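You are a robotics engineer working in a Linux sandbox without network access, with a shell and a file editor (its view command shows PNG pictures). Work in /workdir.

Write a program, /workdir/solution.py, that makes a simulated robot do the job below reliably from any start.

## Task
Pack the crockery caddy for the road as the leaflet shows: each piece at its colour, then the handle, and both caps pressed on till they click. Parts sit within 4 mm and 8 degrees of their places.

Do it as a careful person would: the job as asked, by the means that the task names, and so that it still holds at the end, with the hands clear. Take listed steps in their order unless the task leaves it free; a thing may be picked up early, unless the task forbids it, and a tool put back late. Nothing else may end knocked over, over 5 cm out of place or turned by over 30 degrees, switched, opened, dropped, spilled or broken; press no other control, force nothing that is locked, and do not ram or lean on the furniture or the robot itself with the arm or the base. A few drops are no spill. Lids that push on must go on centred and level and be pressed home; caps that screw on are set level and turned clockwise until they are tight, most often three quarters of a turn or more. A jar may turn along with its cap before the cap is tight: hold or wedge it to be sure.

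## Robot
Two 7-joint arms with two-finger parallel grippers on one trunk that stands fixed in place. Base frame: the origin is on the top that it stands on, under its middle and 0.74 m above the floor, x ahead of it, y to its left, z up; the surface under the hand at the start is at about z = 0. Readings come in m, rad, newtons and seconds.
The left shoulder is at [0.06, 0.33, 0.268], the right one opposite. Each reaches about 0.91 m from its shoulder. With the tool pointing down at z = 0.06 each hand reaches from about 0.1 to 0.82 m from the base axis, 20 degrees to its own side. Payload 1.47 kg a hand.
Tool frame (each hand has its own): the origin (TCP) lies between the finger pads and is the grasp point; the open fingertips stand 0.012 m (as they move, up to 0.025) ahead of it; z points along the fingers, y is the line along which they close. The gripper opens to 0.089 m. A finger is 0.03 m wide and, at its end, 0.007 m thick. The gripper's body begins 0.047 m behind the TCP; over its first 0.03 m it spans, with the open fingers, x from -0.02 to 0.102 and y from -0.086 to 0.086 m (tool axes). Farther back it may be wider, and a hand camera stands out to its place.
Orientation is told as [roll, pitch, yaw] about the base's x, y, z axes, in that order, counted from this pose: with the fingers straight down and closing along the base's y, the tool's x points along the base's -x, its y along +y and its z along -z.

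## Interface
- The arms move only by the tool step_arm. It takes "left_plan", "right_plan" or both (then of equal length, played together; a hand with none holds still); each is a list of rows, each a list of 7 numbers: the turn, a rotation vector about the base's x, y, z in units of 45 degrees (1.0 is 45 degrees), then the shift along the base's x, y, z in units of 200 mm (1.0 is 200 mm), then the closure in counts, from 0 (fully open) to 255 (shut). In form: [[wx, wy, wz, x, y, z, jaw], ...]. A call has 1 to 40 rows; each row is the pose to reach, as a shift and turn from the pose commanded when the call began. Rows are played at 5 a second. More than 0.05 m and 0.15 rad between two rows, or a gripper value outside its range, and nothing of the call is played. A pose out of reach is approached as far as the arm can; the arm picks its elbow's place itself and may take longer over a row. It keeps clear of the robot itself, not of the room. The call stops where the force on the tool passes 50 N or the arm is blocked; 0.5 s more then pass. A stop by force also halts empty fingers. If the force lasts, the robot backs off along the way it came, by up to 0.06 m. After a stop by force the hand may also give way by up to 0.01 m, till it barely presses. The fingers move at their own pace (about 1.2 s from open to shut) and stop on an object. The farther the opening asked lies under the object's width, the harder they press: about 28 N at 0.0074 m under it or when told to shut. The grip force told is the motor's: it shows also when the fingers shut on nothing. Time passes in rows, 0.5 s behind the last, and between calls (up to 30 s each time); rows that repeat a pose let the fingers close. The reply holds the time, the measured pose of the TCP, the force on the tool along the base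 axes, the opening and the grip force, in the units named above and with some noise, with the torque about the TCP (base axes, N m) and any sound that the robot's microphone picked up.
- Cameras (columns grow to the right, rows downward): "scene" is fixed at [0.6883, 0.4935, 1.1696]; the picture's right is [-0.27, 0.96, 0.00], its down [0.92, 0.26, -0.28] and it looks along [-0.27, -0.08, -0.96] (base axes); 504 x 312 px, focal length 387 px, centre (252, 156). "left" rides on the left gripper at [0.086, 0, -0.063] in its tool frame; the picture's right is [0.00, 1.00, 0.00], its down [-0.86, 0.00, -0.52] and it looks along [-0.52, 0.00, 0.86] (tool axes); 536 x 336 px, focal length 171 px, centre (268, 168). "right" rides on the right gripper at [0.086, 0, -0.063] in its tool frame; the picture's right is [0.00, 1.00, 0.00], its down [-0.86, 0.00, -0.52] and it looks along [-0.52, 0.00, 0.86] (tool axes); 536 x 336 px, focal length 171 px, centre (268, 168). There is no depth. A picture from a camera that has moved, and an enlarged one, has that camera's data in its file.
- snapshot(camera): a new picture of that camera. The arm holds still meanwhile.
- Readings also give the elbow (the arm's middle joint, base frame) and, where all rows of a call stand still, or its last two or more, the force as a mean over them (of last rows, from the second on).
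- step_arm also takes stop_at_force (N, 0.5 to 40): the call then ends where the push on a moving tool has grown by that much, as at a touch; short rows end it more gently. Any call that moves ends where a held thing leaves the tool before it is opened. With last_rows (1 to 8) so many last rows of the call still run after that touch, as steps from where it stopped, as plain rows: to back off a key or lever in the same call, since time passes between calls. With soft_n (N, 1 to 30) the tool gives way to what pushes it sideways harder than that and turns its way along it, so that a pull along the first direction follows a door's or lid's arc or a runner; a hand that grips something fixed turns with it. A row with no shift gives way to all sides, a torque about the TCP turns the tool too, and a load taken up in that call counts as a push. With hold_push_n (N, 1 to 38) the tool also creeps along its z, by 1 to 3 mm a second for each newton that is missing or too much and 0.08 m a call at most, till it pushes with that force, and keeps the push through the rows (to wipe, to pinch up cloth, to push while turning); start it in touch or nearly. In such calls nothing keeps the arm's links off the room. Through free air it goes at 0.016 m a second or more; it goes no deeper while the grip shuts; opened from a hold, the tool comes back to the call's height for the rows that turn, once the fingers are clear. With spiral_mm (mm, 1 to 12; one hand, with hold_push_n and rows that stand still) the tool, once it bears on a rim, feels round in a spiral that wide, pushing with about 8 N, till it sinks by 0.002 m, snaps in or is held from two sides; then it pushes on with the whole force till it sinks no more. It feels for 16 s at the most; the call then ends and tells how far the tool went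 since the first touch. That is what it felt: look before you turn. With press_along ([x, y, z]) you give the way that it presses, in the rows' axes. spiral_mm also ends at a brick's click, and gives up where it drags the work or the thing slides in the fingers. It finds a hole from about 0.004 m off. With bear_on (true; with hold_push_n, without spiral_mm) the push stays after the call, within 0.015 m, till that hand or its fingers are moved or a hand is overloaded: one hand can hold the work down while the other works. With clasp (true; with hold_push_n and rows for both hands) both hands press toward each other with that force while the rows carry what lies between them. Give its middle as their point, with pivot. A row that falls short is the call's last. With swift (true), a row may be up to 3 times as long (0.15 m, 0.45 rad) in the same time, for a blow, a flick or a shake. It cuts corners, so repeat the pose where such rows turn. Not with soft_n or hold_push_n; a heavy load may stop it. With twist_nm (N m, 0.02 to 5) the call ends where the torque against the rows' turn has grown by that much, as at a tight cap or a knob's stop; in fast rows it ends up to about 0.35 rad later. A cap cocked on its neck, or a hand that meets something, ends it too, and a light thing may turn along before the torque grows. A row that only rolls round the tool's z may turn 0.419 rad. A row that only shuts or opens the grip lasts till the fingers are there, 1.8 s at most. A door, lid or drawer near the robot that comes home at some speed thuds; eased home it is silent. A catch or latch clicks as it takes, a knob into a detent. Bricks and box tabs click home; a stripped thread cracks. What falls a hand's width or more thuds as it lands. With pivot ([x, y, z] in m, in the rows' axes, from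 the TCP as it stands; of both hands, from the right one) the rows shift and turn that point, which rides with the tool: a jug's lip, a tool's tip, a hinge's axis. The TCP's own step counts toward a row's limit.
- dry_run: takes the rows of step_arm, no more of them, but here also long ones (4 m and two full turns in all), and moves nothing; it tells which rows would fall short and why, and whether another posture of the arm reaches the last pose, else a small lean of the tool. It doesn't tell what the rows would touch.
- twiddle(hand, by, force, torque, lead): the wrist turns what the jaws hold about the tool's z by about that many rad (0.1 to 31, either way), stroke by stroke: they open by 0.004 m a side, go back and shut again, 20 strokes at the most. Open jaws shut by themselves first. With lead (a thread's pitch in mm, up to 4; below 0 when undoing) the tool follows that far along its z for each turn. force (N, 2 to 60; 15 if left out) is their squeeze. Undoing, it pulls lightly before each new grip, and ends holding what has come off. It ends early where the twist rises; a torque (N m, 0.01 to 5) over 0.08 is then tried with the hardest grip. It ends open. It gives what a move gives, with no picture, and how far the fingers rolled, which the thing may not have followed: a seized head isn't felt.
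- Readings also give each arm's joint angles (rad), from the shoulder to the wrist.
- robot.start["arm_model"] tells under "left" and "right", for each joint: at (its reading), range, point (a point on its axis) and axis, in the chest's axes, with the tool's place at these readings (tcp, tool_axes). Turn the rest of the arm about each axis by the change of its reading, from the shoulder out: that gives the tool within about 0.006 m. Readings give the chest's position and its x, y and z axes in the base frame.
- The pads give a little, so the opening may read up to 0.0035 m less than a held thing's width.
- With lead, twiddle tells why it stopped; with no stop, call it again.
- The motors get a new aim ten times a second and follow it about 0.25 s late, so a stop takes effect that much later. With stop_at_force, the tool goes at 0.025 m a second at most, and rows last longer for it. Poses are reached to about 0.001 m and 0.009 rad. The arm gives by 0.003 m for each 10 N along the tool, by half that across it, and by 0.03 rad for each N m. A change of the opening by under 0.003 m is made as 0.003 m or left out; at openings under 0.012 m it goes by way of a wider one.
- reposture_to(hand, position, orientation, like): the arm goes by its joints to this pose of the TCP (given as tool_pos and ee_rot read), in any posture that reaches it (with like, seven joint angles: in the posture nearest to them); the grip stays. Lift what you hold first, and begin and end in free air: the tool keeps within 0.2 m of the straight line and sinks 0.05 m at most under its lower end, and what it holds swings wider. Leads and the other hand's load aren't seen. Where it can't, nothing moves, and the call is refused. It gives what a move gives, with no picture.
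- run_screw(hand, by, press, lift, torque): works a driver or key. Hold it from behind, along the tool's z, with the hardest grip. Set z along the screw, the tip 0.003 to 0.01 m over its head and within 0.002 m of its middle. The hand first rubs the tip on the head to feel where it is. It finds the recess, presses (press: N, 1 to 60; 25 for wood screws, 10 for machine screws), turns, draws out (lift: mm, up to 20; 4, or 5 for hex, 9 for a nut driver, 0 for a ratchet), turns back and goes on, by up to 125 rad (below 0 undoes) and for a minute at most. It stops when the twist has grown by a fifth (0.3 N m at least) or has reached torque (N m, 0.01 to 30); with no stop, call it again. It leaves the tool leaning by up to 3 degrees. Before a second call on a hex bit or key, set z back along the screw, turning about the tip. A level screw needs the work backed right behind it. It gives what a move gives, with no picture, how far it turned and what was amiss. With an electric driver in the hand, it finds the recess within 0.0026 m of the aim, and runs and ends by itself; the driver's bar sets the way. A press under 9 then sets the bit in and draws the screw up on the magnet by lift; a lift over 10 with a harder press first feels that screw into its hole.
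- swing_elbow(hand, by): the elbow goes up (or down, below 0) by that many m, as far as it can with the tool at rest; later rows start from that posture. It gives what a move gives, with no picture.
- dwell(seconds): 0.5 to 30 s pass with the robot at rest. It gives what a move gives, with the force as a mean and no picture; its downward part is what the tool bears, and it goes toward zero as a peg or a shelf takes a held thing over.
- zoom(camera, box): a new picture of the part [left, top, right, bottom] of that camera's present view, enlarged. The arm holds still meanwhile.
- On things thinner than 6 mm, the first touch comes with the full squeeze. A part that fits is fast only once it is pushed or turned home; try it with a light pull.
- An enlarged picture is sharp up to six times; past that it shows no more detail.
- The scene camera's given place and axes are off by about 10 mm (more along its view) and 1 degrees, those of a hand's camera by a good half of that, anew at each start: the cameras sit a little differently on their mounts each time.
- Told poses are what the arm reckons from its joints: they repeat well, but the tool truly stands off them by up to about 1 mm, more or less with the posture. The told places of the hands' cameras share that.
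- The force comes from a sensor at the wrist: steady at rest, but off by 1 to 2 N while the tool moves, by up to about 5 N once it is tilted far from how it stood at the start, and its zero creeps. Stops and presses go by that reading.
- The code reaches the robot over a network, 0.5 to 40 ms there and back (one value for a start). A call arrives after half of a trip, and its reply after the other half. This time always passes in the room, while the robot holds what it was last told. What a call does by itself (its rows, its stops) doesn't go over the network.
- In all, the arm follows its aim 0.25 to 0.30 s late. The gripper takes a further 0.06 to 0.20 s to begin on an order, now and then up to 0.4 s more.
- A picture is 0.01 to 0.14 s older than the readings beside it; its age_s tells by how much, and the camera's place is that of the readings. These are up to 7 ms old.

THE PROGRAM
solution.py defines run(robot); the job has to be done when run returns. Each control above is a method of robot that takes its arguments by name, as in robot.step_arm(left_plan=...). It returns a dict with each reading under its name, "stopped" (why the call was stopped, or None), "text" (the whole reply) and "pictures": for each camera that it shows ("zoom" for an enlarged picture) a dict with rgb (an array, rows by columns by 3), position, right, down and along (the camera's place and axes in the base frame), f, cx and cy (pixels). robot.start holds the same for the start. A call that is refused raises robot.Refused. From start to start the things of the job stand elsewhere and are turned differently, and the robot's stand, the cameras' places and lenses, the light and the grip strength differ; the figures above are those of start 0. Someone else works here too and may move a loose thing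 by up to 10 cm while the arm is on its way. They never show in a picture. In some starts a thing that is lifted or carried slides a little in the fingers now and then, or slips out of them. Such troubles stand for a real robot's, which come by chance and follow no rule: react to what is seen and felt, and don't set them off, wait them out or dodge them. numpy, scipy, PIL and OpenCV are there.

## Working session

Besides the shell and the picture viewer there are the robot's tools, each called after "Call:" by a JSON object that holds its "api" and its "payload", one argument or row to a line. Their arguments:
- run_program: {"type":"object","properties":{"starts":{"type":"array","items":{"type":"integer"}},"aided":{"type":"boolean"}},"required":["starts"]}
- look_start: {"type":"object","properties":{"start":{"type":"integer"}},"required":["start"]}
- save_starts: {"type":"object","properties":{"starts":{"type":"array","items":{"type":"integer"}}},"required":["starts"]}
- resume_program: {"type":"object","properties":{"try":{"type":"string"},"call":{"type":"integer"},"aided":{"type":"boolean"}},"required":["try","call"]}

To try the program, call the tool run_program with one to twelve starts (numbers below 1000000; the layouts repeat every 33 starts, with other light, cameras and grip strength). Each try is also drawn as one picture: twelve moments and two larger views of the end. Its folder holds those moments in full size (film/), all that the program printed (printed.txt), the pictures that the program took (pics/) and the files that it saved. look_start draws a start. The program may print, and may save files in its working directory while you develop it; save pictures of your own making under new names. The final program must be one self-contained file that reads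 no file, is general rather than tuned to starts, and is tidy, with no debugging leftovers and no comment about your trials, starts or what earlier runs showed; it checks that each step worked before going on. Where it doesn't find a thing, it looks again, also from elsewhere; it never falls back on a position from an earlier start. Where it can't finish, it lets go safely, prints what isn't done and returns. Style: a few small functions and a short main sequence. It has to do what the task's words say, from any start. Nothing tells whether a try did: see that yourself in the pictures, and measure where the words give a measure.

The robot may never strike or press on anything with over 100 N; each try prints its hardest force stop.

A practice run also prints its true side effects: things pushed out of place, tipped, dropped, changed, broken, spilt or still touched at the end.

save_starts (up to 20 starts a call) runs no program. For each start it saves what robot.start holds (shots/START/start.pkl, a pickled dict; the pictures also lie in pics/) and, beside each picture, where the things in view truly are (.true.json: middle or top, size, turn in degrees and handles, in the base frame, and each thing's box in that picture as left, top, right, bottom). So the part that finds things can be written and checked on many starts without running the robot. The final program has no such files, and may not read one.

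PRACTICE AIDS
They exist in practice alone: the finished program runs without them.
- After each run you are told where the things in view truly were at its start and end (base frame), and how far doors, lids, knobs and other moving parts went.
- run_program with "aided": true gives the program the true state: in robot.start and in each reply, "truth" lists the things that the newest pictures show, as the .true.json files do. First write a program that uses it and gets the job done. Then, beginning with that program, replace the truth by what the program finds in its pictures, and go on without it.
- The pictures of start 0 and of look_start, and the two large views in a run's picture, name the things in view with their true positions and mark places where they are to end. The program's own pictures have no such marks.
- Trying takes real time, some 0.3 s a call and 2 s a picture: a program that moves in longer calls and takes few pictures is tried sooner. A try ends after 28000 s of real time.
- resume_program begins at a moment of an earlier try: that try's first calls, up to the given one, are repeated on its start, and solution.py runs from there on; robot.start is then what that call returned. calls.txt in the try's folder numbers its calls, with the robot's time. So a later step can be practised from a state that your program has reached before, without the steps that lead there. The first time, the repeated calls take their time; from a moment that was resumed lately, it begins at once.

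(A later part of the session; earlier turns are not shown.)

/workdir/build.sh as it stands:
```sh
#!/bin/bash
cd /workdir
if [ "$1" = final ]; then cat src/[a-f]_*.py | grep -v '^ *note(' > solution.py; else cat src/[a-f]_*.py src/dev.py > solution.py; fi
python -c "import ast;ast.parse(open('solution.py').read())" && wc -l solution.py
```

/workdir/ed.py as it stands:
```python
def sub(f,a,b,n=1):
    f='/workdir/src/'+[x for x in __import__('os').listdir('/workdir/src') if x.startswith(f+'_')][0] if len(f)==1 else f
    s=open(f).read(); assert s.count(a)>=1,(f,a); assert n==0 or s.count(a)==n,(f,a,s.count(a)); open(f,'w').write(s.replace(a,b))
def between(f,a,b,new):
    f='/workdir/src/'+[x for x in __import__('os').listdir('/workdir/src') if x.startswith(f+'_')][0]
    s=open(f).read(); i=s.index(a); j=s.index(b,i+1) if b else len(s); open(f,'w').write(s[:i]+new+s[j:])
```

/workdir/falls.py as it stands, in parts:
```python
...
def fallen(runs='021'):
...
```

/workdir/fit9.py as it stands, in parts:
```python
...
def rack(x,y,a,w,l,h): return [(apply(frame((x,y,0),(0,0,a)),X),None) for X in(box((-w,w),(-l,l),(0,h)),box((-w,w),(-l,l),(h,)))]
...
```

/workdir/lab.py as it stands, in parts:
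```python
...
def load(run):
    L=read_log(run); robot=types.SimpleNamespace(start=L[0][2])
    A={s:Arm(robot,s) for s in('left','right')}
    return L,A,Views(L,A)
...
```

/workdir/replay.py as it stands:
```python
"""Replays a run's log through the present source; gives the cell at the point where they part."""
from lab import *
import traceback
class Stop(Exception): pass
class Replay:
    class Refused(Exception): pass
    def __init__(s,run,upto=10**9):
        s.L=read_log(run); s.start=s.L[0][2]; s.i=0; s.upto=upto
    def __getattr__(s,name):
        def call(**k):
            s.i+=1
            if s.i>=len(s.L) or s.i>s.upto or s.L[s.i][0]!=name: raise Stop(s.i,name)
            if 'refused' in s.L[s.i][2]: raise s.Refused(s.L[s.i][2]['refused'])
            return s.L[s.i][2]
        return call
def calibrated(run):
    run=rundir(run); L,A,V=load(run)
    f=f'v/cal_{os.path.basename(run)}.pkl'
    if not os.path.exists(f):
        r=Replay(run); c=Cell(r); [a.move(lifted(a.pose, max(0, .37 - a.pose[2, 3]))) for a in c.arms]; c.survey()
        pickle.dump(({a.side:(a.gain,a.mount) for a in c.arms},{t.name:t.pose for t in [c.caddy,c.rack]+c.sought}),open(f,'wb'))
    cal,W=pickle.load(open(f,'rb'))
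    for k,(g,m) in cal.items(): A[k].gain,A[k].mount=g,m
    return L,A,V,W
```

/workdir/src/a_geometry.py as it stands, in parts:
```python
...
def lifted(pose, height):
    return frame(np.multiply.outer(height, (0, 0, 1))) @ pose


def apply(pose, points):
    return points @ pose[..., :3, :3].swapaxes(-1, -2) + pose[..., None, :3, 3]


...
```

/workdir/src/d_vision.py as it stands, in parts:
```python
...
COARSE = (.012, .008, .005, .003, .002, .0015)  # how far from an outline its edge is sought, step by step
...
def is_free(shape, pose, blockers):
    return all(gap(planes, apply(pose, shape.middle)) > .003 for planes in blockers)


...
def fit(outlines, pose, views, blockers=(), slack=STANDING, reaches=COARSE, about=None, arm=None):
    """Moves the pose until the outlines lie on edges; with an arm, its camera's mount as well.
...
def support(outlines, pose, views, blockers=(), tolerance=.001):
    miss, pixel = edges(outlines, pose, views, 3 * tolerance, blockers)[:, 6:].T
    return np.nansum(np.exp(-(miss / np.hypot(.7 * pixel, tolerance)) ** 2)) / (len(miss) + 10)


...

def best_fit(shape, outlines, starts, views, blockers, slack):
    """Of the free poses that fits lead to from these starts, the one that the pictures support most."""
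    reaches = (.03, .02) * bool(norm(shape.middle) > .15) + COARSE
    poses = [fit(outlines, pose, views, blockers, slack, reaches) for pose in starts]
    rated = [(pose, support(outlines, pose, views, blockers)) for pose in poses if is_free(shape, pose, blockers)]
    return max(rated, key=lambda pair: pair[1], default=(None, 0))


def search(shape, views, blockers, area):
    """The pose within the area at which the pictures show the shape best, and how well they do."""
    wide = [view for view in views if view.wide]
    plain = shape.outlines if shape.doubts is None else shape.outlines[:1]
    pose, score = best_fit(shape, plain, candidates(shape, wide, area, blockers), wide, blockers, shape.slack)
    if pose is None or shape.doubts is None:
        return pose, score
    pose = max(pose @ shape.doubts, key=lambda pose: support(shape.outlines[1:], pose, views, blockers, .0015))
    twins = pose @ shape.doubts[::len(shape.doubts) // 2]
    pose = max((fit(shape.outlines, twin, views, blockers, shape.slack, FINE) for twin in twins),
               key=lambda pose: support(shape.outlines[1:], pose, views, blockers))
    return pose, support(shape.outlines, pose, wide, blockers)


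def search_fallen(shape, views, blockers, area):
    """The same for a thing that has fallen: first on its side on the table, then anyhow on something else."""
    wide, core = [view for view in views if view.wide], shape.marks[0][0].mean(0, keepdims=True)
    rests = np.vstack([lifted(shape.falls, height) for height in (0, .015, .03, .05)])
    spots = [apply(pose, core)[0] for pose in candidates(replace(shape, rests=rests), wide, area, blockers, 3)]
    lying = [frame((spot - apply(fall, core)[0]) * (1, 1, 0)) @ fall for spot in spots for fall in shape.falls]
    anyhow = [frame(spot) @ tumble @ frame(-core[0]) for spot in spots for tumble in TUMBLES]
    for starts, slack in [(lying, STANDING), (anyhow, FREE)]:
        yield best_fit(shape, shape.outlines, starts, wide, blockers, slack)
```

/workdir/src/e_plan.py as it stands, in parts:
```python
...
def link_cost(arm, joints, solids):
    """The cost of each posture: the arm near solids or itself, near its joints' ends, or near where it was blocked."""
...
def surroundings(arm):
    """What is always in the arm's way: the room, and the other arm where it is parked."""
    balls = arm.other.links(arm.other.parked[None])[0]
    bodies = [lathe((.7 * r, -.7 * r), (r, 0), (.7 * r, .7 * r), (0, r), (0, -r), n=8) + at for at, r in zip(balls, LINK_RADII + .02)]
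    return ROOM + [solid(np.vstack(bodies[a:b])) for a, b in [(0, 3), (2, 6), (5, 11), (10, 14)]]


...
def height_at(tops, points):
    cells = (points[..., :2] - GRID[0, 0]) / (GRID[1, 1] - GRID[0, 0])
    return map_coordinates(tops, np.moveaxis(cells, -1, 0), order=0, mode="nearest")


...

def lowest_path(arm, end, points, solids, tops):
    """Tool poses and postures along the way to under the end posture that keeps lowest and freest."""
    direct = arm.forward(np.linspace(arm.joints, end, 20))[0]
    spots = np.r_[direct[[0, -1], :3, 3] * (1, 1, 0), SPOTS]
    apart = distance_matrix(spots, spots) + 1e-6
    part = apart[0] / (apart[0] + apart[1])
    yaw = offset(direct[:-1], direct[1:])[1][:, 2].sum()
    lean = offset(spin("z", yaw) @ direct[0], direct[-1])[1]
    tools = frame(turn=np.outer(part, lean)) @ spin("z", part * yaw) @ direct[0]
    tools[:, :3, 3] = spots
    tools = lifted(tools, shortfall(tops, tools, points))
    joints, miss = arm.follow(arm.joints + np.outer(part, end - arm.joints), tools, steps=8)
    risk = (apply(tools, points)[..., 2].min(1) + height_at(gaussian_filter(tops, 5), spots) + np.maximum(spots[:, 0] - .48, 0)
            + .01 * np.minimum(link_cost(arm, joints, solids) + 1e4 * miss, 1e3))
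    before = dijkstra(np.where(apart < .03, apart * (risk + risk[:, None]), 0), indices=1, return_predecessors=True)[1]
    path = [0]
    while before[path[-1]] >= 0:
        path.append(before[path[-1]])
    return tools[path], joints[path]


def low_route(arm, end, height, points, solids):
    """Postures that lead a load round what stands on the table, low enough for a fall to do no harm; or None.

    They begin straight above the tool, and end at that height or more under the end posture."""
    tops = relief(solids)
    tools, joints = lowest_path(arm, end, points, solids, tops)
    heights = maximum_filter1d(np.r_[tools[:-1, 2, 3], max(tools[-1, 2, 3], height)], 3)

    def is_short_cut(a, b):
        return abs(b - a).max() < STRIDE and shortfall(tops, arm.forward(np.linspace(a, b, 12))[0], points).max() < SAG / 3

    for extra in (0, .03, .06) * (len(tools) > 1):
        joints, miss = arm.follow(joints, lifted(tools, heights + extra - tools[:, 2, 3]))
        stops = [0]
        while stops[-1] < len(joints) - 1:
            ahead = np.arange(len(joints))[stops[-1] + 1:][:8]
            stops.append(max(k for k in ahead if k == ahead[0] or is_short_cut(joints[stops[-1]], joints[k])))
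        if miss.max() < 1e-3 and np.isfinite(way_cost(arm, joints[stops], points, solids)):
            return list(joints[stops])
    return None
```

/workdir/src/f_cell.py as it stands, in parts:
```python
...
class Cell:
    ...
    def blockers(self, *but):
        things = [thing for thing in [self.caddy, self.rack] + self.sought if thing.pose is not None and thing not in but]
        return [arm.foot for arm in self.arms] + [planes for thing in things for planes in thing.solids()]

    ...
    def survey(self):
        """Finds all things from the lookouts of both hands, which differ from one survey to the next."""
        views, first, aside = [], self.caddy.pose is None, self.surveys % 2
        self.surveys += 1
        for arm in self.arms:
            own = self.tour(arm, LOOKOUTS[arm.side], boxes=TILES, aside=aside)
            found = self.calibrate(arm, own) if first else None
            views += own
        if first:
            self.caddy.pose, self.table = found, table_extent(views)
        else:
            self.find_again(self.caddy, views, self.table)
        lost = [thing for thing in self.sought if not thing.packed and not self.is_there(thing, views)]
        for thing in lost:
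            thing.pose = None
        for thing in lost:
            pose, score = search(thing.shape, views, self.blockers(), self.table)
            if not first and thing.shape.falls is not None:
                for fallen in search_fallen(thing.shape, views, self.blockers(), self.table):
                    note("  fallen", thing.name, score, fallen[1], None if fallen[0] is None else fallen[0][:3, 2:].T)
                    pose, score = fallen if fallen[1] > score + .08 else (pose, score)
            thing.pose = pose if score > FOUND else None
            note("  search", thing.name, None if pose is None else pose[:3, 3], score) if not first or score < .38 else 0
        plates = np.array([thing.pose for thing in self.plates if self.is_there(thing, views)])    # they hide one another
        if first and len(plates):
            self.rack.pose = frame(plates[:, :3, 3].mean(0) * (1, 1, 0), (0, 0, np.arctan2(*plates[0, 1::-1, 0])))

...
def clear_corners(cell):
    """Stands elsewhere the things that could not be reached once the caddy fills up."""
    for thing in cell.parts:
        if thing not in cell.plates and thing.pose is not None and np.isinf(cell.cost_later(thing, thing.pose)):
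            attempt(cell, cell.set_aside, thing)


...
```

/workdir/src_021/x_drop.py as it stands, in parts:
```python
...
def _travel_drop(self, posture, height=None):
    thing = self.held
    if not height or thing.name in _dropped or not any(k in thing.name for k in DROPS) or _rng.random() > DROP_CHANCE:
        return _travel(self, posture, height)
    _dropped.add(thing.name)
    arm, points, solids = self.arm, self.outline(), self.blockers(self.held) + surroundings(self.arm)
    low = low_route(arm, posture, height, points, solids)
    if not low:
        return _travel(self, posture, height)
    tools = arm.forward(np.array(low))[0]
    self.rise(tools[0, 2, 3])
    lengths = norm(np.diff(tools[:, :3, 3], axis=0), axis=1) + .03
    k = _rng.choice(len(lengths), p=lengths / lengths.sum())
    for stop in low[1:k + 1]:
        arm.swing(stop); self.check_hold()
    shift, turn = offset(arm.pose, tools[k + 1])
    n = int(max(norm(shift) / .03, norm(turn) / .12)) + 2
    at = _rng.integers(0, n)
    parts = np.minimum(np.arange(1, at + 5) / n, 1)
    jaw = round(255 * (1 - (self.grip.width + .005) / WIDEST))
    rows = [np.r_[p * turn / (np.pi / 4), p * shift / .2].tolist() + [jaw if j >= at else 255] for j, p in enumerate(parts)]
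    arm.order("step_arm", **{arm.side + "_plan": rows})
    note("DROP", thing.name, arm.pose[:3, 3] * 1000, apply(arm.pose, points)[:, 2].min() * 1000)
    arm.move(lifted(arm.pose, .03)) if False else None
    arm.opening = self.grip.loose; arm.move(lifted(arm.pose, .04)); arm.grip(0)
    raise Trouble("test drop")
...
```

```bash
cd /workdir; sed -n 300,560p src/f_cell.py
```

```text
        self.place(self.caddy, frame(shift * (1, 1, 0)) @ self.caddy.pose)

    def is_in(self, home):
        self.check_hold()
        return (self.arm.pose - home)[2, 3] < min(.6 * self.held.entry, .016)

    def lower(self, home):
        """Goes straight down till the held thing bears."""
        self.arm.move(frame(np.r_[(self.arm.pose - home)[:2, 3], -.002]) @ home, stride=.002, stop_at_force=4)
        note("  down", (self.arm.pose - home)[:3, 3] * 1000, self.arm.force)

    def sinks_in(self, home):
        """Lowers the held thing, letting a bevel lead it aside; tells whether it went into its place."""
        arm = self.arm
        arm.stay()
        free = arm.force
        self.lower(home)
        if self.is_in(home):
            return True
        for _ in range(10):
            push = arm.force - free
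            arm.play([np.r_[1.5 * GIVE * push[:2], max(SINK * (push[2] - 5), -.001)]] * 3)
            note("  ease", (arm.pose - home)[:3, 3] * 1000, arm.force - free)
            if self.is_in(home):
                self.lower(home)
                return self.is_in(home)
        arm.play([(0, 0, SINK * (arm.force - free)[2])] * 3)
        return False

    def feel_for_hole(self):
        """Taps lightly round where the held thing bears, until it meets nothing."""
        arm, up = self.arm, np.array([0, 0, .0015])
        arm.play([up] * 3)
        free, taps = arm.force[2], np.vstack(TAPS)
        for shift in np.diff(taps, axis=0, prepend=0):
            arm.play([shift] * 2 + [shift - 2 * up] * 3)
            note("  tap", shift * 1000, arm.pose[:3, 3] * 1000, arm.force)
            if arm.force[2] < free + 1.5:
                return
            arm.play([2 * up] * 2)

    def insert(self):
        """Lowers the held thing into its place, feeling for the way in where it has to."""
        arm, thing = self.arm, self.held
        for _ in range(TRIES):
            views = self.carry()
            if thing.seat[2, 3] < SHOULDER:
                self.aim(views)
            home = self.goal(thing) @ self.hold
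            arm.move(lifted(home, (arm.pose - home)[2, 3]))
            if self.sinks_in(home):
                return
            self.feel_for_hole()
            if self.sinks_in(home):
                return
        raise Trouble("it does not go into its place")

    def release(self, pose):
        """Lets go of the held thing, which stands at this pose."""
        self.held.pose, self.held = pose, None
        self.arm.grip(self.grip.loose)
        self.rise()

    def set_down(self, spot):
        self.carry(spot)
        home = spot @ self.hold
        self.arm.move(lifted(home, (self.arm.pose - home)[2, 3]))
        if not self.sinks_in(home):
            raise Trouble("something is in the way of setting it down")
        self.release(spot)

    def press(self, cap):
        """Presses the cap down with the shut fingertips, harder and harder, till it clicks."""
        way = self.plan(replace(cap, grips=PRESSES), cap.pose, [cap])
        if not way:
            raise Trouble("there is no room to press it")
        note("press", way.cost, way.arm.side, np.degrees(np.arcsin((cap.pose @ way.hold)[2, 0])))
        arm = way.arm
        self.use(arm)
        arm.clicked = False
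        arm.grip(0)
        self.travel(way.posture)
        arm.move(lifted(cap.pose @ way.hold, .008), stop_at_force=5)
        free = arm.force
        for _ in range(20):
            push = arm.force - free
            if arm.clicked or arm.play([np.r_[GIVE * push[:2], -.0015]] * 3):
                break
            note("  push", (arm.pose - cap.pose @ way.hold)[:3, 3] * 1000, arm.force - free, arm.clicked)
        self.rise()
        if not arm.clicked:
            raise Trouble("it does not click")

    def pack(self, thing):
        self.take(thing)
        self.arm.clicked = False
        self.insert()
        self.release(self.goal(thing))
        if thing in self.caps and not self.arm.clicked:
            self.press(thing)
        thing.packed = True

    def cost_later(self, thing, pose):
        """What it will cost to pack the thing from this pose, once those before it are in the caddy."""
        before = self.parts[:self.parts.index(thing)]
        packed = [planes for part in before for planes in replace(part, pose=self.goal(part)).solids()]
        for gone, extra in [(before, 0), (self.parts, 20)]:     # other things may have to be moved as well
            way = plan_take(self.arms, replace(thing, pose=pose), self.goal(thing), self.blockers(thing, *gone) + packed, self.arm)
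            if way:
                return way.cost + extra
        return np.inf

    def cost_to_stand(self, thing, pose):
        """What it will cost to stand the thing up where it lies at this pose, and to pack it from there."""
        if np.isinf(crowding(self.blockers(thing), apply(pose[None], thing.shape.bulk), .01, 1)):
            return np.inf
        for upright in frame(apply(pose, thing.shape.middle)[0] * (1, 1, 0)) @ thing.shape.stances:
            way = self.plan(replace(thing, pose=pose), upright, [thing])
            if way and np.isfinite(self.cost_later(thing, upright)):
                return way.cost / 2
        return np.inf

    def best_spot(self, thing, attitudes, cost):
        """A free spot to which the thing can be brought in one of these attitudes, and from which it costs little."""
        least, best = np.inf, None
        for spot in free_spots(self.blockers(*[thing] * int(thing.has_fallen)), self.table, self.caddy.pose[:3, 3]):
            for pose in spot @ attitudes:
                if least > ROOMY and self.plan(thing, pose):
                    least, best = min((least, best), (cost(thing, pose), pose), key=lambda pair: pair[0])
        return best

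    def set_aside(self, *things):
        """Stands the first of these that can be moved on a free spot; one that has fallen may have to be laid there."""
        for thing in [thing for thing in things if thing not in self.plates]:
            spot, falls = self.best_spot(thing, thing.shape.stances, self.cost_later), thing.shape.falls
            if spot is None and thing.has_fallen and falls is not None:
                spot = self.best_spot(thing, falls[::len(falls) // 12], self.cost_to_stand)
            if spot is not None:
                note("ASIDE", thing.name, spot[:2, 3], spot[:3, 2])
                self.take(thing, spot)
                return self.set_down(spot)
        raise Trouble("there is no room to take it")

    def make_room(self, thing):
        """Sets aside a loose thing that is in the way of this one, or this one; itself first if it has fallen."""
        goal = thing.pose if thing.has_fallen else self.goal(thing)
        others = [other for other in self.parts if other is not thing and not other.packed and other.pose is not None]
        others.sort(key=lambda other: min(norm((other.middle - end)[:2]) for end in (thing.middle, goal[:3, 3])))
        in_way = [other for k, other in enumerate(others[:4]) if self.plan(thing, goal, others[:k + 1])][:1]
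        self.set_aside(*([thing] + in_way if thing.has_fallen else in_way + [thing]))

    def let_go(self):
        """Sets down what the hand may still hold right where it is, and gets the hand clear."""
        arm = self.arm
        with suppress(Trouble):
            arm.stay()
            if self.is_holding():
                arm.move(lifted(arm.pose, -arm.pose[2, 3]), stop_at_force=4)
            self.held = None
            if arm.opening == 0 and arm.width > .001:
                arm.grip(min(round(arm.width + .01, 3), WIDEST))
            self.rise()

    def recover(self):
        """Puts back what the hand still holds, and looks at everything anew."""
        thing = self.held
        with suppress(Trouble):
            if self.is_holding():
                self.set_down(self.origin)
        if self.held:
            thing.pose = self.goal(thing)   # it may have fallen right into its place
        self.let_go()
        self.survey()
        if thing and thing.pose is not None and thing not in self.caps:
            thing.packed = norm(apply(thing.pose - self.goal(thing), thing.shape.middle)) < .006

    def sits_right(self, thing, views, step):
        """Measures a packed thing against its place, closely if it is of this step; takes note of where it is if wrong."""
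        shape, seat, blockers = thing.shape, self.caddy.pose @ thing.seat, self.blockers(thing)
        seen = fit(shape.outlines, self.goal(thing), views, blockers, IN_SLOT if thing in self.plates else IN_SEAT, COARSE[1:])
        before, score = (support(shape.outlines, pose, views, blockers) for pose in (seat, seen))
        off, lean = norm(apply(seen - seat, shape.middle)), abs(seen[2, 0])
        note("  seated", thing.name, apply(seen - seat, shape.middle)[0] * 1000, np.degrees(offset(seat, seen)[1]), before, score) if thing in self.plates or off > .002 else 0
        if thing in step and step is self.plates and thing.troubles < 2:
            near = off < .0032 and lean < .047
        else:
            near = off < (.004 if thing in step else .007) or score < before + .15
        if near and score > FOUND / 2:
            return True
        thing.pose = seen
        return False

    def inspect(self, step):
        """Looks at the caddy from three sides; tells whether the step's things sit right, and unpacks those that don't."""
        views = self.tour(self.arms[1], CHECKS, self.caddy.points, *[thing.points for thing in step])
        self.is_there(self.caddy, views)
        for thing in self.parts:
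            if thing.packed and not self.sits_right(thing, views, step):
                note("MISPLACED", thing.name)
                print(f"{thing.name}: it does not sit right")
                if thing in step and thing not in self.caps:
                    thing.packed, thing.troubles = False, thing.troubles + 1
        return all(thing.packed for thing in step)


def attempt(cell, action, thing):
    """Does something with a thing; if that goes wrong, says so and gets ready to go on."""
    try:
        action(thing)
    except Trouble as trouble:
        note("TROUBLE", thing.name, trouble)
        print(f"{thing.name}: {trouble}")
        thing.troubles += 1
        cell.recover()


def clear_corners(cell):
    """Stands elsewhere the things that could not be reached once the caddy fills up."""
    for thing in cell.parts:
        if thing not in cell.plates and thing.pose is not None and np.isinf(cell.cost_later(thing, thing.pose)):
            attempt(cell, cell.set_aside, thing)


def pack_next(cell, left):
    """Packs the first of these things that there is room for; else finds the first one or makes room for it."""
    thing = next((thing for thing in left if thing.pose is not None and cell.plan(thing, cell.goal(thing))), None)
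    if thing:
        attempt(cell, cell.pack, thing)
    elif left[0].pose is None:
        left[0].troubles += 1
        cell.survey()
    else:
        attempt(cell, cell.make_room, left[0])


def do_step(cell, step):
    """Packs the things of a step and checks that they sit right."""
    for _ in range(3 * len(step) + TRIES):
        left = [thing for thing in step if not thing.packed]
        if any(thing.troubles > TRIES for thing in left):
            break
        pack_next(cell, left)
        if all(thing.packed for thing in step) and cell.inspect(step):
            return
    raise Trouble("a step could not be finished")


def run(robot):
    cell = Cell(robot)
    try:
        for arm in cell.arms:
            arm.move(lifted(arm.pose, max(0, .37 - arm.pose[2, 3])))
        cell.survey()
        clear_corners(cell)
        for step in cell.steps:
            do_step(cell, step)
        cell.travel(cell.arm.parked)
    except Trouble as trouble:
        print(trouble)
        cell.let_go()
    print("not done:", ", ".join(thing.name for thing in cell.parts if not thing.packed) or "nothing")
```

```bash
cd /workdir; cat ed.py; cat t18.py; cat t26.py; cat t21.py | head -40; ls runs | tail -20
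```

```text
def sub(f,a,b,n=1):
    f='/workdir/src/'+[x for x in __import__('os').listdir('/workdir/src') if x.startswith(f+'_')][0] if len(f)==1 else f
    s=open(f).read(); assert s.count(a)>=1,(f,a); assert n==0 or s.count(a)==n,(f,a,s.count(a)); open(f,'w').write(s.replace(a,b))
def between(f,a,b,new):
    f='/workdir/src/'+[x for x in __import__('os').listdir('/workdir/src') if x.startswith(f+'_')][0]
    s=open(f).read(); i=s.index(a); j=s.index(b,i+1) if b else len(s); open(f,'w').write(s[:i]+new+s[j:])
from worlds import *
import lab; lab.note=lambda *a:None
class Dry(Cell):
    def setq(s,q): s.arm.joints=q; s.arm.pose=s.arm.forward(q[None])[0][0]
    def goto(s,pose): s.setq(s.arm.follow(s.arm.joints[None],pose[None])[0][0])
    def travel(s,posture,height=None):
        if height:
            t0=time.process_time(); pts=s.outline()
            low=low_route(s.arm,posture,height,pts,s.blockers(s.held)+surroundings(s.arm)); s.cpu.append(time.process_time()-t0)
            if low:
                J=np.vstack([np.linspace(a,b,8) for a,b in zip(low,low[1:])]); T=s.arm.forward(J)[0]; z=apply(T,pts)[...,2].min(1)
                s.paths.append((s.held.name,T[:,:3,3],z,s.arm.forward(np.array(low))[0][:,:3,3]))
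                d=norm(np.diff(T[:,:2,3],axis=0),axis=1)
                s.out.append('%s %d:%d'%(''.join(w[0] for w in s.held.name.split()),len(low)-1,1000*(d@z[1:])/d.sum()))
            else: s.out.append(s.held.name+' HIGH')
        s.setq(posture)
    def take(s,thing,spot=None):
        way=s.plan(thing,s.goal(thing) if spot is None else spot); s.arm=way.arm; s.setq(way.posture); s.goto(thing.pose@way.hold); s.arm.opening=0
        s.held,s.grip,s.hold,s.origin=thing,way.grip,way.hold,thing.pose
    def carry(s,spot=None):
        goal=s.goal(s.held) if spot is None else spot
        way=plan_put(s.arm,s.held,s.grip,s.hold,goal,s.blockers(s.held)); s.travel(way.posture,None if s.held in s.plates else (goal@way.hold)[2,3]+s.held.entry+.04)
    def insert(s): s.carry()
    def set_down(s,spot): s.carry(spot); s.release(spot)
    def release(s,pose): s.held.pose,s.held=pose,None; s.arm.opening=s.grip.loose
    def press(s,cap): pass
    def inspect(s,step): return True
    def recover(s): s.held=None
def trial(W,name):
    c=Dry(types.SimpleNamespace(start=pickle.load(open('shots/0/start.pkl','rb')))); c.out=[]; c.paths=[]; c.cpu=[]
    for t in [c.caddy,c.rack]+c.sought: t.pose=W[t.name]
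    for t in c.plates: t.pose=c.goal(t); t.packed=True
    I=plot(c,str(name))
    clear_corners(c)
    try:
        for g in c.steps[1:]: do_step(c,g)
    except Trouble as e: print(e)
    P=lambda p:np.c_[(p[:,1]+.3)*620,(p[:,0]+.12)*620].astype(np.int32)
    for n,p,z,st in c.paths:
        q=P(p)
        for a,b,h in zip(q,q[1:],z): cv2.line(I,tuple(a.tolist()),tuple(b.tolist()),(0,150,0) if h<.05 else (200,120,0) if h<.095 else (0,140,255) if h<.15 else (0,0,255),1)
        for a in P(st): cv2.circle(I,tuple(a.tolist()),2,(0,0,0),-1)
    cv2.imwrite(f'v/low{name}.png',I)
    print(name,'cpu %.1f'%np.mean(c.cpu),'; '.join(c.out),'NOT DONE' if not all(t.packed for t in c.parts) else '',flush=True)
if __name__=='__main__':
  for s in map(int,sys.argv[1:]): trial(world(s),s)
"""First survey's findings for each run, with the present code; saved as v/first_*.pkl."""
from t21 import *
for run in sys.argv[1:]:
    L,A,views,pose=first_views(run); c=Cell(types.SimpleNamespace(start=L[0][2])); c.caddy.pose=pose; c.table=table_extent(views); S={}
    T={}
    for l in L[:90]:
        for t in l[2].get('truth',[]): T[t['name'].replace('picnic ','')]=t
    for t in c.sought:
        p,S[t.name]=search(t.shape,views,c.blockers(),c.table); t.pose=p if S[t.name]>FOUND else None
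    import lab; lab.note=lambda *a:None
    plates=np.array([t.pose for t in c.plates if c.is_there(t,views)])
    c.rack.pose=frame(plates[:, :3, 3].mean(0) * (1, 1, 0), (0, 0, np.arctan2(*plates[0, 1::-1, 0])))
    pickle.dump(({t.name:t.pose for t in [c.caddy,c.rack]+c.sought},c.table,S),open(f'v/first_{os.path.basename(rundir(run))}.pkl','wb'))
    bad=[t.name+' %.0f'%(1000*norm(apply(t.pose,t.shape.middle)[0,:2]-T[t.name]['centre'][:2])) for t in c.sought if t.name in T and t.pose is not None and norm(apply(t.pose,t.shape.middle)[0,:2]-T[t.name]['centre'][:2])>.005]
    print(run[5:].replace('start',''),' '.join('%s %.2f'%(n,s) for n,s in sorted(S.items(),key=lambda x:x[1])[:3]),'BAD' if bad else '',*bad,flush=True)
"""First-survey views of a run, calibrated (cached)."""
from replay import *
import lab, replay
def first_views(run):
    run=rundir(run); L,A,V=load(run); f=f'v/mount_{os.path.basename(run)}.pkl'
    ids=[i for i,l in enumerate(L) if l[0] in('snapshot','zoom')][:52]
    views=[V[i] for i in ids]
    if not os.path.exists(f):
        c=Cell(types.SimpleNamespace(start=L[0][2]))
        for s in('right','left'): pose=c.calibrate(A[s],[v for v in views if v.arm.side==s])
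        pickle.dump(({s:(a.gain,a.mount) for s,a in A.items()},pose),open(f,'wb'))
    cal,pose=pickle.load(open(f,'rb'))
    for k,(g,m) in cal.items(): A[k].gain,A[k].mount=g,m
    for v in views: v.develop()
    return L,A,views,pose
if __name__=='__main__':
  for run in sys.argv[1:]:
    L,A,views,pose=first_views(run)
    bl=[a.foot for a in A.values()]+Thing('c',caddy(),pose=pose).solids(); sh=leaflet(); wide=[v for v in views if v.wide]
    out=[]
    for p in candidates(sh,wide,TABLE,bl):
        q,s=best_fit(sh,sh.outlines,[p],wide,bl,sh.slack)
        if q is not None: out.append('%.2f@(%.3f %.3f %.0f)'%(s,q[0,3],q[1,3],yaw(q)))
    print(run[5:],*out,flush=True)
018_start7
018_start8
019_start33
019_start37
019_start42
019_start44
019_start45
019_start46
019_start47
019_start50
020_start16
020_start45
020_start46
020_start50
021_start67
021_start68
021_start69
021_start71
021_start73
021_start76
```

```bash
cd /workdir; cat > /tmp/e1.py <<'EOF'
from ed import *
# (a) choose among fits with every outline counting alike
between('d','def best_fit(','def search(', '''def best_fit(shape, outlines, starts, views, blockers, slack):
    """Of the free poses that fits lead to from these starts, the one at which the pictures support all outlines most."""
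    reaches = (.03, .02) * bool(norm(shape.middle) > .15) + COARSE
    poses = [fit(outlines, pose, views, blockers, slack, reaches) for pose in starts]
    best = max((pose for pose in poses if is_free(shape, pose, blockers)), default=None,
               key=lambda pose: sum(support([outline], pose, views, blockers) for outline in outlines))
    return best, 0 if best is None else support(outlines, best, views, blockers)


''')
# (b)
sub('d','''        yield best_fit(shape, shape.outlines, starts, wide, blockers, slack)''',
'''        pose, score = best_fit(shape, shape.outlines, starts, wide, blockers, slack)
        if pose is not None:
            yield lifted(pose, max(0, -apply(pose, shape.points)[:, 2].min())), score''')
sub('f','None if fallen[0] is None else fallen[0][:3, 2:].T','fallen[0][:3, 2:].T')
# (c)
sub('e','def lowest_path(arm, end, points, solids, tops):','def lowest_path(arm, end, points, solids, tops, table):')
sub('e','''    risk = (apply(tools, points)[..., 2].min(1) + height_at(gaussian_filter(tops, 5), spots) + np.maximum(spots[:, 0] - .48, 0)
            + .01 * np.minimum(link_cost(arm, joints, solids) + 1e4 * miss, 1e3))''',
'''    risk = (apply(tools, points)[..., 2].min(1) + height_at(gaussian_filter(tops, 5), spots)
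            + np.maximum(spots[:, 0] - table[2] + .05, 0) + .01 * np.minimum(link_cost(arm, joints, solids) + 1e4 * miss, 1e3))''')
sub('e','def low_route(arm, end, height, points, solids):','def low_route(arm, end, height, points, solids, table):')
sub('e','lowest_path(arm, end, points, solids, tops)\n','lowest_path(arm, end, points, solids, tops, table)\n')
sub('f','low_route(arm, posture, height, points, solids)','low_route(arm, posture, height, points, solids, self.table)')
sub('x','low_route(arm, posture, height, points, solids)','low_route(arm, posture, height, points, solids, self.table)') if 0 else None
sub('/workdir/src/x_drop.py','low_route(arm, posture, height, points, solids)','low_route(arm, posture, height, points, solids, self.table)')
sub('/workdir/t18.py','s.blockers(s.held)+surroundings(s.arm));','s.blockers(s.held)+surroundings(s.arm),s.table);')
sub('/workdir/t18.py','c.out=[];','c.table=np.array([-.1,-.4,.51,1.]); c.out=[];')
# (d)
sub('f','''        cell.survey()
        clear_corners(cell)''','''        cell.survey()
        if any(thing.pose is None for thing in cell.sought):
            cell.survey()
        clear_corners(cell)''')
sub('f','if first and len(plates):','if self.rack.pose is None and len(plates):')
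EOF
python /tmp/e1.py; ./build.sh; cat lab.py | head -20; cat falls.py; cat t30.py; python - <<'EOF'
import pickle,glob
for f in sorted(glob.glob('/workdir/v/first_*.pkl'))[:50]:
    print(f[-18:],pickle.load(open(f,'rb'))[1].round(3))
EOF
```

```text
1585 solution.py
import pickle,types,json,time,glob,sys,os
import numpy as np
def note(*a): print(*[np.round(x,4) if isinstance(x,(np.ndarray,float)) else x for x in a])
exec(''.join(open(f).read() for f in sorted(glob.glob('/workdir/src/[a-f]_*.py'))))
from mont import mont
np.set_printoptions(precision=4,suppress=True,linewidth=200)
def truth(s):
    T={}
    for c in ('scene','left','right'):
        for t in json.load(open(f'/workdir/shots/{s}/pics/000_{c}.true.json'))['things']: T[t['name'].replace('picnic ','')]=t
    return T
from logs import *
class Views(dict):
    def __init__(s,L,A): s.L,s.A=L,A
    def __missing__(s,i):
        l=s.L[i]; a=s.A[l[1]['camera']]; a.read(readings(s.L,i)); p=list(l[2]['pictures'].values())[0]
        v=View(p,a,l[0]=='snapshot'); v.id=i; v.rgb=p['rgb']; return v
def readings(L,i):
    while 'left_ee_rot' not in L[i][2]: i-=1
    return L[i][2]
"""Worlds with one fallen thing each, from the test drops."""
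from worlds import *
import re
def fallen(runs='021'):
    out=[]
    for d in sorted(glob.glob(f'runs/{runs}_start*')):
        N=open(d+'/notes.txt').read().split('\n'); W,T,S=pickle.load(open(f'v/first_{os.path.basename(d)}.pkl','rb'))
        for k,l in enumerate(N):
            m=re.match(r' *(\d+) DROP (.*?) \[',l)
            if not m: continue
            n=m[2]; s=[x for x in N[k:k+45] if '  search '+n in x]
            if not s or 'None' in s[0] or float(s[0].split()[-1])<.34: continue
            p=np.array(re.search(r'\[(.*?)\]',s[0])[1].split(),float)
            for x in N[k:k+45]:
                if '  fallen '+n in x and '[' in x:
                    v=np.array(re.search(r'\[(.*?)\]',x)[1].split(),float)
                    if abs(v).max()<1.01 and norm(v[3:]-p)<.002:
                        z=v[:3]/norm(v[:3]); pose=frame(p)@spin('z',np.arctan2(z[1],z[0]))@spin('y',np.arccos(z[2]))
                        if z[2]<.98: out.append((d[-2:],n,pose,W,T))
                        break
    return out
def setup(cls,name,pose,W,T):
    c=cls(types.SimpleNamespace(start=pickle.load(open('shots/0/start.pkl','rb')))); c.table=T
    for a in c.arms: a.joints=a.parked
    for t in [c.caddy,c.rack]+c.sought: t.pose=W[t.name]
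    for t in c.parts:
        if t.name==name: t.pose=lifted(pose,max(0,-apply(pose,t.shape.points)[:,2].min())); return c,t
        t.pose,t.packed=c.goal(t),True
if __name__=='__main__':
    ims=[]
    for k,(run,n,pose,W,T) in enumerate(fallen()):
        c,t=setup(Cell,n,pose,W,T); I=plot(c,f'{k} {run} {n} {np.degrees(np.arccos(pose[2,2])):.0f}')
        p=apply(pose,t.shape.middle)[0]; x,y=int((p[1]+.3)*620),int((p[0]+.12)*620); J=np.pad(I,((120,120),(120,120),(0,0)),constant_values=235)[y+20:y+220,x+20:x+220].copy()
        cv2.putText(J,f'{k} {n} {np.degrees(np.arccos(pose[2,2])):.0f}',(3,14),0,.5,(0,0,0)); cv2.putText(J,'%.2f %.2f %.3f'%tuple(p),(3,195),0,.45,(0,0,0)); cv2.rectangle(J,(0,0),(199,199),(0,0,0)); ims.append(J)
    mont(ims,'v/a.png',7,1)
from falls import *
from t18 import Dry
import lab; lab.note=lambda *a:None
class D(Dry):
    def take(s,thing,spot=None):
        way=s.plan(thing,s.goal(thing) if spot is None else spot); T=thing.pose@way.hold
        s.acts.append('%s>%s[%s z%.0f b%.0f lean%.0f roll%.0f c%.0f]'%('' if thing is s.target else thing.name,'seat' if spot is None else 'up' if spot[2,2]>.9 else 'lie',way.arm.side[0],way.grip.pivot[2]*1000,way.grip.bite*1000,np.degrees(np.arcsin(T[2,0])),np.degrees(np.arcsin(T[2,1])),way.cost))
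        Dry.take(s,thing,spot)
    def travel(s,posture,height=None): s.setq(posture)
F=fallen()
for k in map(int,sys.argv[1:]):
    run,n,pose,W,T=F[k]; c,t=setup(D,n,pose,W,T); c.acts=[]; c.target=t; t0=time.process_time()
    for o in c.parts:
        if o is not t and not o.packed and min(gap(p,apply(o.pose,o.shape.bulk)).min() for p in t.solids())<-.005: o.pose=None
    try:
        for _ in range(6):
            if c.plan(t,c.goal(t)): c.pack(t); break
            c.make_room(t)
    except Trouble as e: c.acts.append('FAIL')
    print(k,n,*c.acts,'%.0fs'%(time.process_time()-t0),flush=True)
st_013_start11.pkl [-0.1  -0.4   0.56  1.01]
st_013_start14.pkl [-0.1   -0.4    0.56   1.007]
st_013_start15.pkl [-0.1   -0.4    0.56   1.007]
st_013_start16.pkl [-0.1   -0.406  0.563  1.007]
st_013_start17.pkl [-0.1   -0.406  0.56   1.004]
rst_013_start3.pkl [-0.1   -0.403  0.56   1.004]
rst_013_start4.pkl [-0.1   -0.403  0.512  1.004]
rst_013_start9.pkl [-0.1   -0.403  0.563  1.004]
rst_017_start1.pkl [-0.1   -0.403  0.56   1.007]
st_017_start15.pkl [-0.1   -0.403  0.56   1.007]
st_017_start16.pkl [-0.1   -0.406  0.563  1.007]
st_017_start18.pkl [-0.1   -0.403  0.56   1.004]
st_017_start19.pkl [-0.1   -0.403  0.56   1.004]
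rst_017_start2.pkl [-0.1   -0.403  0.563  1.004]
rst_017_start3.pkl [-0.1   -0.403  0.56   1.004]
rst_017_start6.pkl [-0.1   -0.403  0.56   1.001]
st_018_start10.pkl [-0.1   -0.454  0.56   0.953]
st_018_start15.pkl [-0.1   -0.4    0.56   1.007]
st_018_start16.pkl [-0.1   -0.406  0.563  1.007]
st_018_start19.pkl [-0.1   -0.403  0.56   1.004]
rst_018_start5.pkl [-0.1   -0.403  0.56   1.007]
rst_018_start6.pkl [-0.1   -0.403  0.56   1.001]
rst_018_start7.pkl [-0.1   -0.454  0.563  0.953]
rst_018_start8.pkl [-0.1   -0.403  0.563  1.007]
st_019_start33.pkl [-0.1   -0.403  0.56   1.004]
st_019_start37.pkl [-0.1   -0.403  0.512  1.001]
st_019_start42.pkl [-0.1   -0.403  0.56   1.004]
st_019_start44.pkl [-0.1   -0.403  0.56   1.004]
st_019_start45.pkl [-0.1   -0.403  0.56   1.007]
st_019_start46.pkl [-0.1   -0.406  0.56   1.001]
st_019_start47.pkl [-0.1   -0.403  0.56   1.001]
st_019_start50.pkl [-0.1   -0.403  0.563  1.004]
st_020_start16.pkl [-0.1   -0.406  0.563  1.007]
st_020_start45.pkl [-0.1   -0.403  0.56   1.007]
st_020_start46.pkl [-0.1   -0.403  0.56   1.001]
st_020_start50.pkl [-0.1   -0.403  0.563  1.007]
st_021_start67.pkl [-0.1   -0.403  0.56   1.004]
st_021_start68.pkl [-0.1   -0.403  0.563  1.004]
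st_021_start69.pkl [-0.1   -0.403  0.563  1.007]
st_021_start71.pkl [-0.1   -0.4    0.56   1.007]
st_021_start73.pkl [-0.1   -0.454  0.56   0.953]
st_021_start76.pkl [-0.1   -0.454  0.56   0.95 ]
```

```bash
cd /workdir; export OMP_NUM_THREADS=1; mkdir -p v/old; cp v/first_*.pkl v/old/; (timeout 500 python t18.py 0 4 7 10 16 19 > /tmp/t18.txt 2>&1 &) ; timeout 540 python t26.py 021_67 021_73 020_16 019_37 018_7 018_10 017_18 013_4 2>&1 | tail -12; cat /tmp/t18.txt
```

```text
7 red plate 0.44 green plate 0.46 yellow plate 0.48 BAD red plate 5 yellow plate 6
3 red plate 0.43 yellow plate 0.43 red cup 0.49 BAD red plate 6 yellow plate 6 green plate 5 blue plate 6
6 red plate 0.43 yellow cup 0.46 green cup 0.48 BAD red plate 5 yellow plate 6 green plate 5 blue plate 5
7 red cup 0.46 red plate 0.47 blue cup 0.48 BAD red plate 5 yellow plate 5 green plate 5 blue plate 6
 red plate 0.41 yellow plate 0.43 red cup 0.47 BAD red plate 6 yellow plate 6 green plate 6 blue plate 6
0 yellow plate 0.40 red plate 0.43 red cup 0.44 BAD red plate 6 yellow plate 6 green plate 5 blue plate 6
8 red plate 0.43 yellow cup 0.49 red cup 0.52 BAD red plate 6 yellow plate 5 green plate 6 blue plate 5
 yellow plate 0.41 red plate 0.41 yellow cup 0.45 
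0 cpu 0.9 rs 5:153; rc 8:90; bc 3:49; yc 5:68; gc 5:66; rec 4:82; yec 3:81; gec 6:76; bec 6:59; rs 5:63; ys 3:54; gs 3:60; bs 4:57; sp 3:72; h 3:212; rc 4:104; lc 2:153 
4 cpu 0.9 green spoon HIGH; rc 7:77; bc 2:67; yc 6:60; gc 2:90; rec 4:73; yec 4:47; gec 5:60; bec 2:54; rs 5:53; ys 4:58; green spoon HIGH; bs 4:51; sp 4:62; h 3:198; rc 5:95; lc 2:153 
7 cpu 0.9 rc 8:73; bc 4:96; yc 5:56; gc 1:85; rec 3:56; yec 4:48; gec 5:64; bec 5:54; rs 5:48; ys 5:61; gs 4:57; bs 4:50; sp 6:61; h 7:190; rc 4:112; lc 2:153 
10 cpu 0.9 rc 7:85; blue cup HIGH; yc 6:76; gc 2:85; rec 3:63; yec 1:60; gec 8:69; bec 4:69; rs 6:62; ys 5:57; gs 3:60; bs 2:72; sp 4:76; handle HIGH; rc 5:109; lc 4:118 
16 cpu 1.0 rc 9:72; bc 4:57; yc 7:66; gc 2:61; rec 1:49; yec 4:73; gec 5:64; bec 5:75; rs 7:58; ys 5:55; gs 3:55; bs 3:60; sp 6:68; h 2:190; rc 4:123; lc 2:195 
19 cpu 1.0 rc 7:64; bc 4:105; yc 5:52; gc 3:61; rec 2:45; yec 4:43; gec 6:53; bec 4:54; rs 4:63; ys 4:50; gs 3:60; bs 3:83; sp 3:75; h 2:193; rc 4:106; lc 3:155 
```

```bash
cd /workdir; rm -rf src_022; cp -r src src_022; sed -i 's/^DROPS, DROP_CHANCE = .*/DROPS, DROP_CHANCE = ("cup", "spoon", "salt"), .35/; s/^_dropped.update(.*/_dropped.update(["red egg cup", "blue egg cup", "yellow egg cup", "green egg cup"])/' src/x_drop.py; ./build.sh; cat src/x_drop.py >> solution.py; tail -3 solution.py
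```

```text
1585 solution.py
        pack_next(cell, left)
DROPS, DROP_CHANCE = ("cup", "spoon", "salt"), .35
_dropped.update(["red egg cup", "blue egg cup", "yellow egg cup", "green egg cup"])
```

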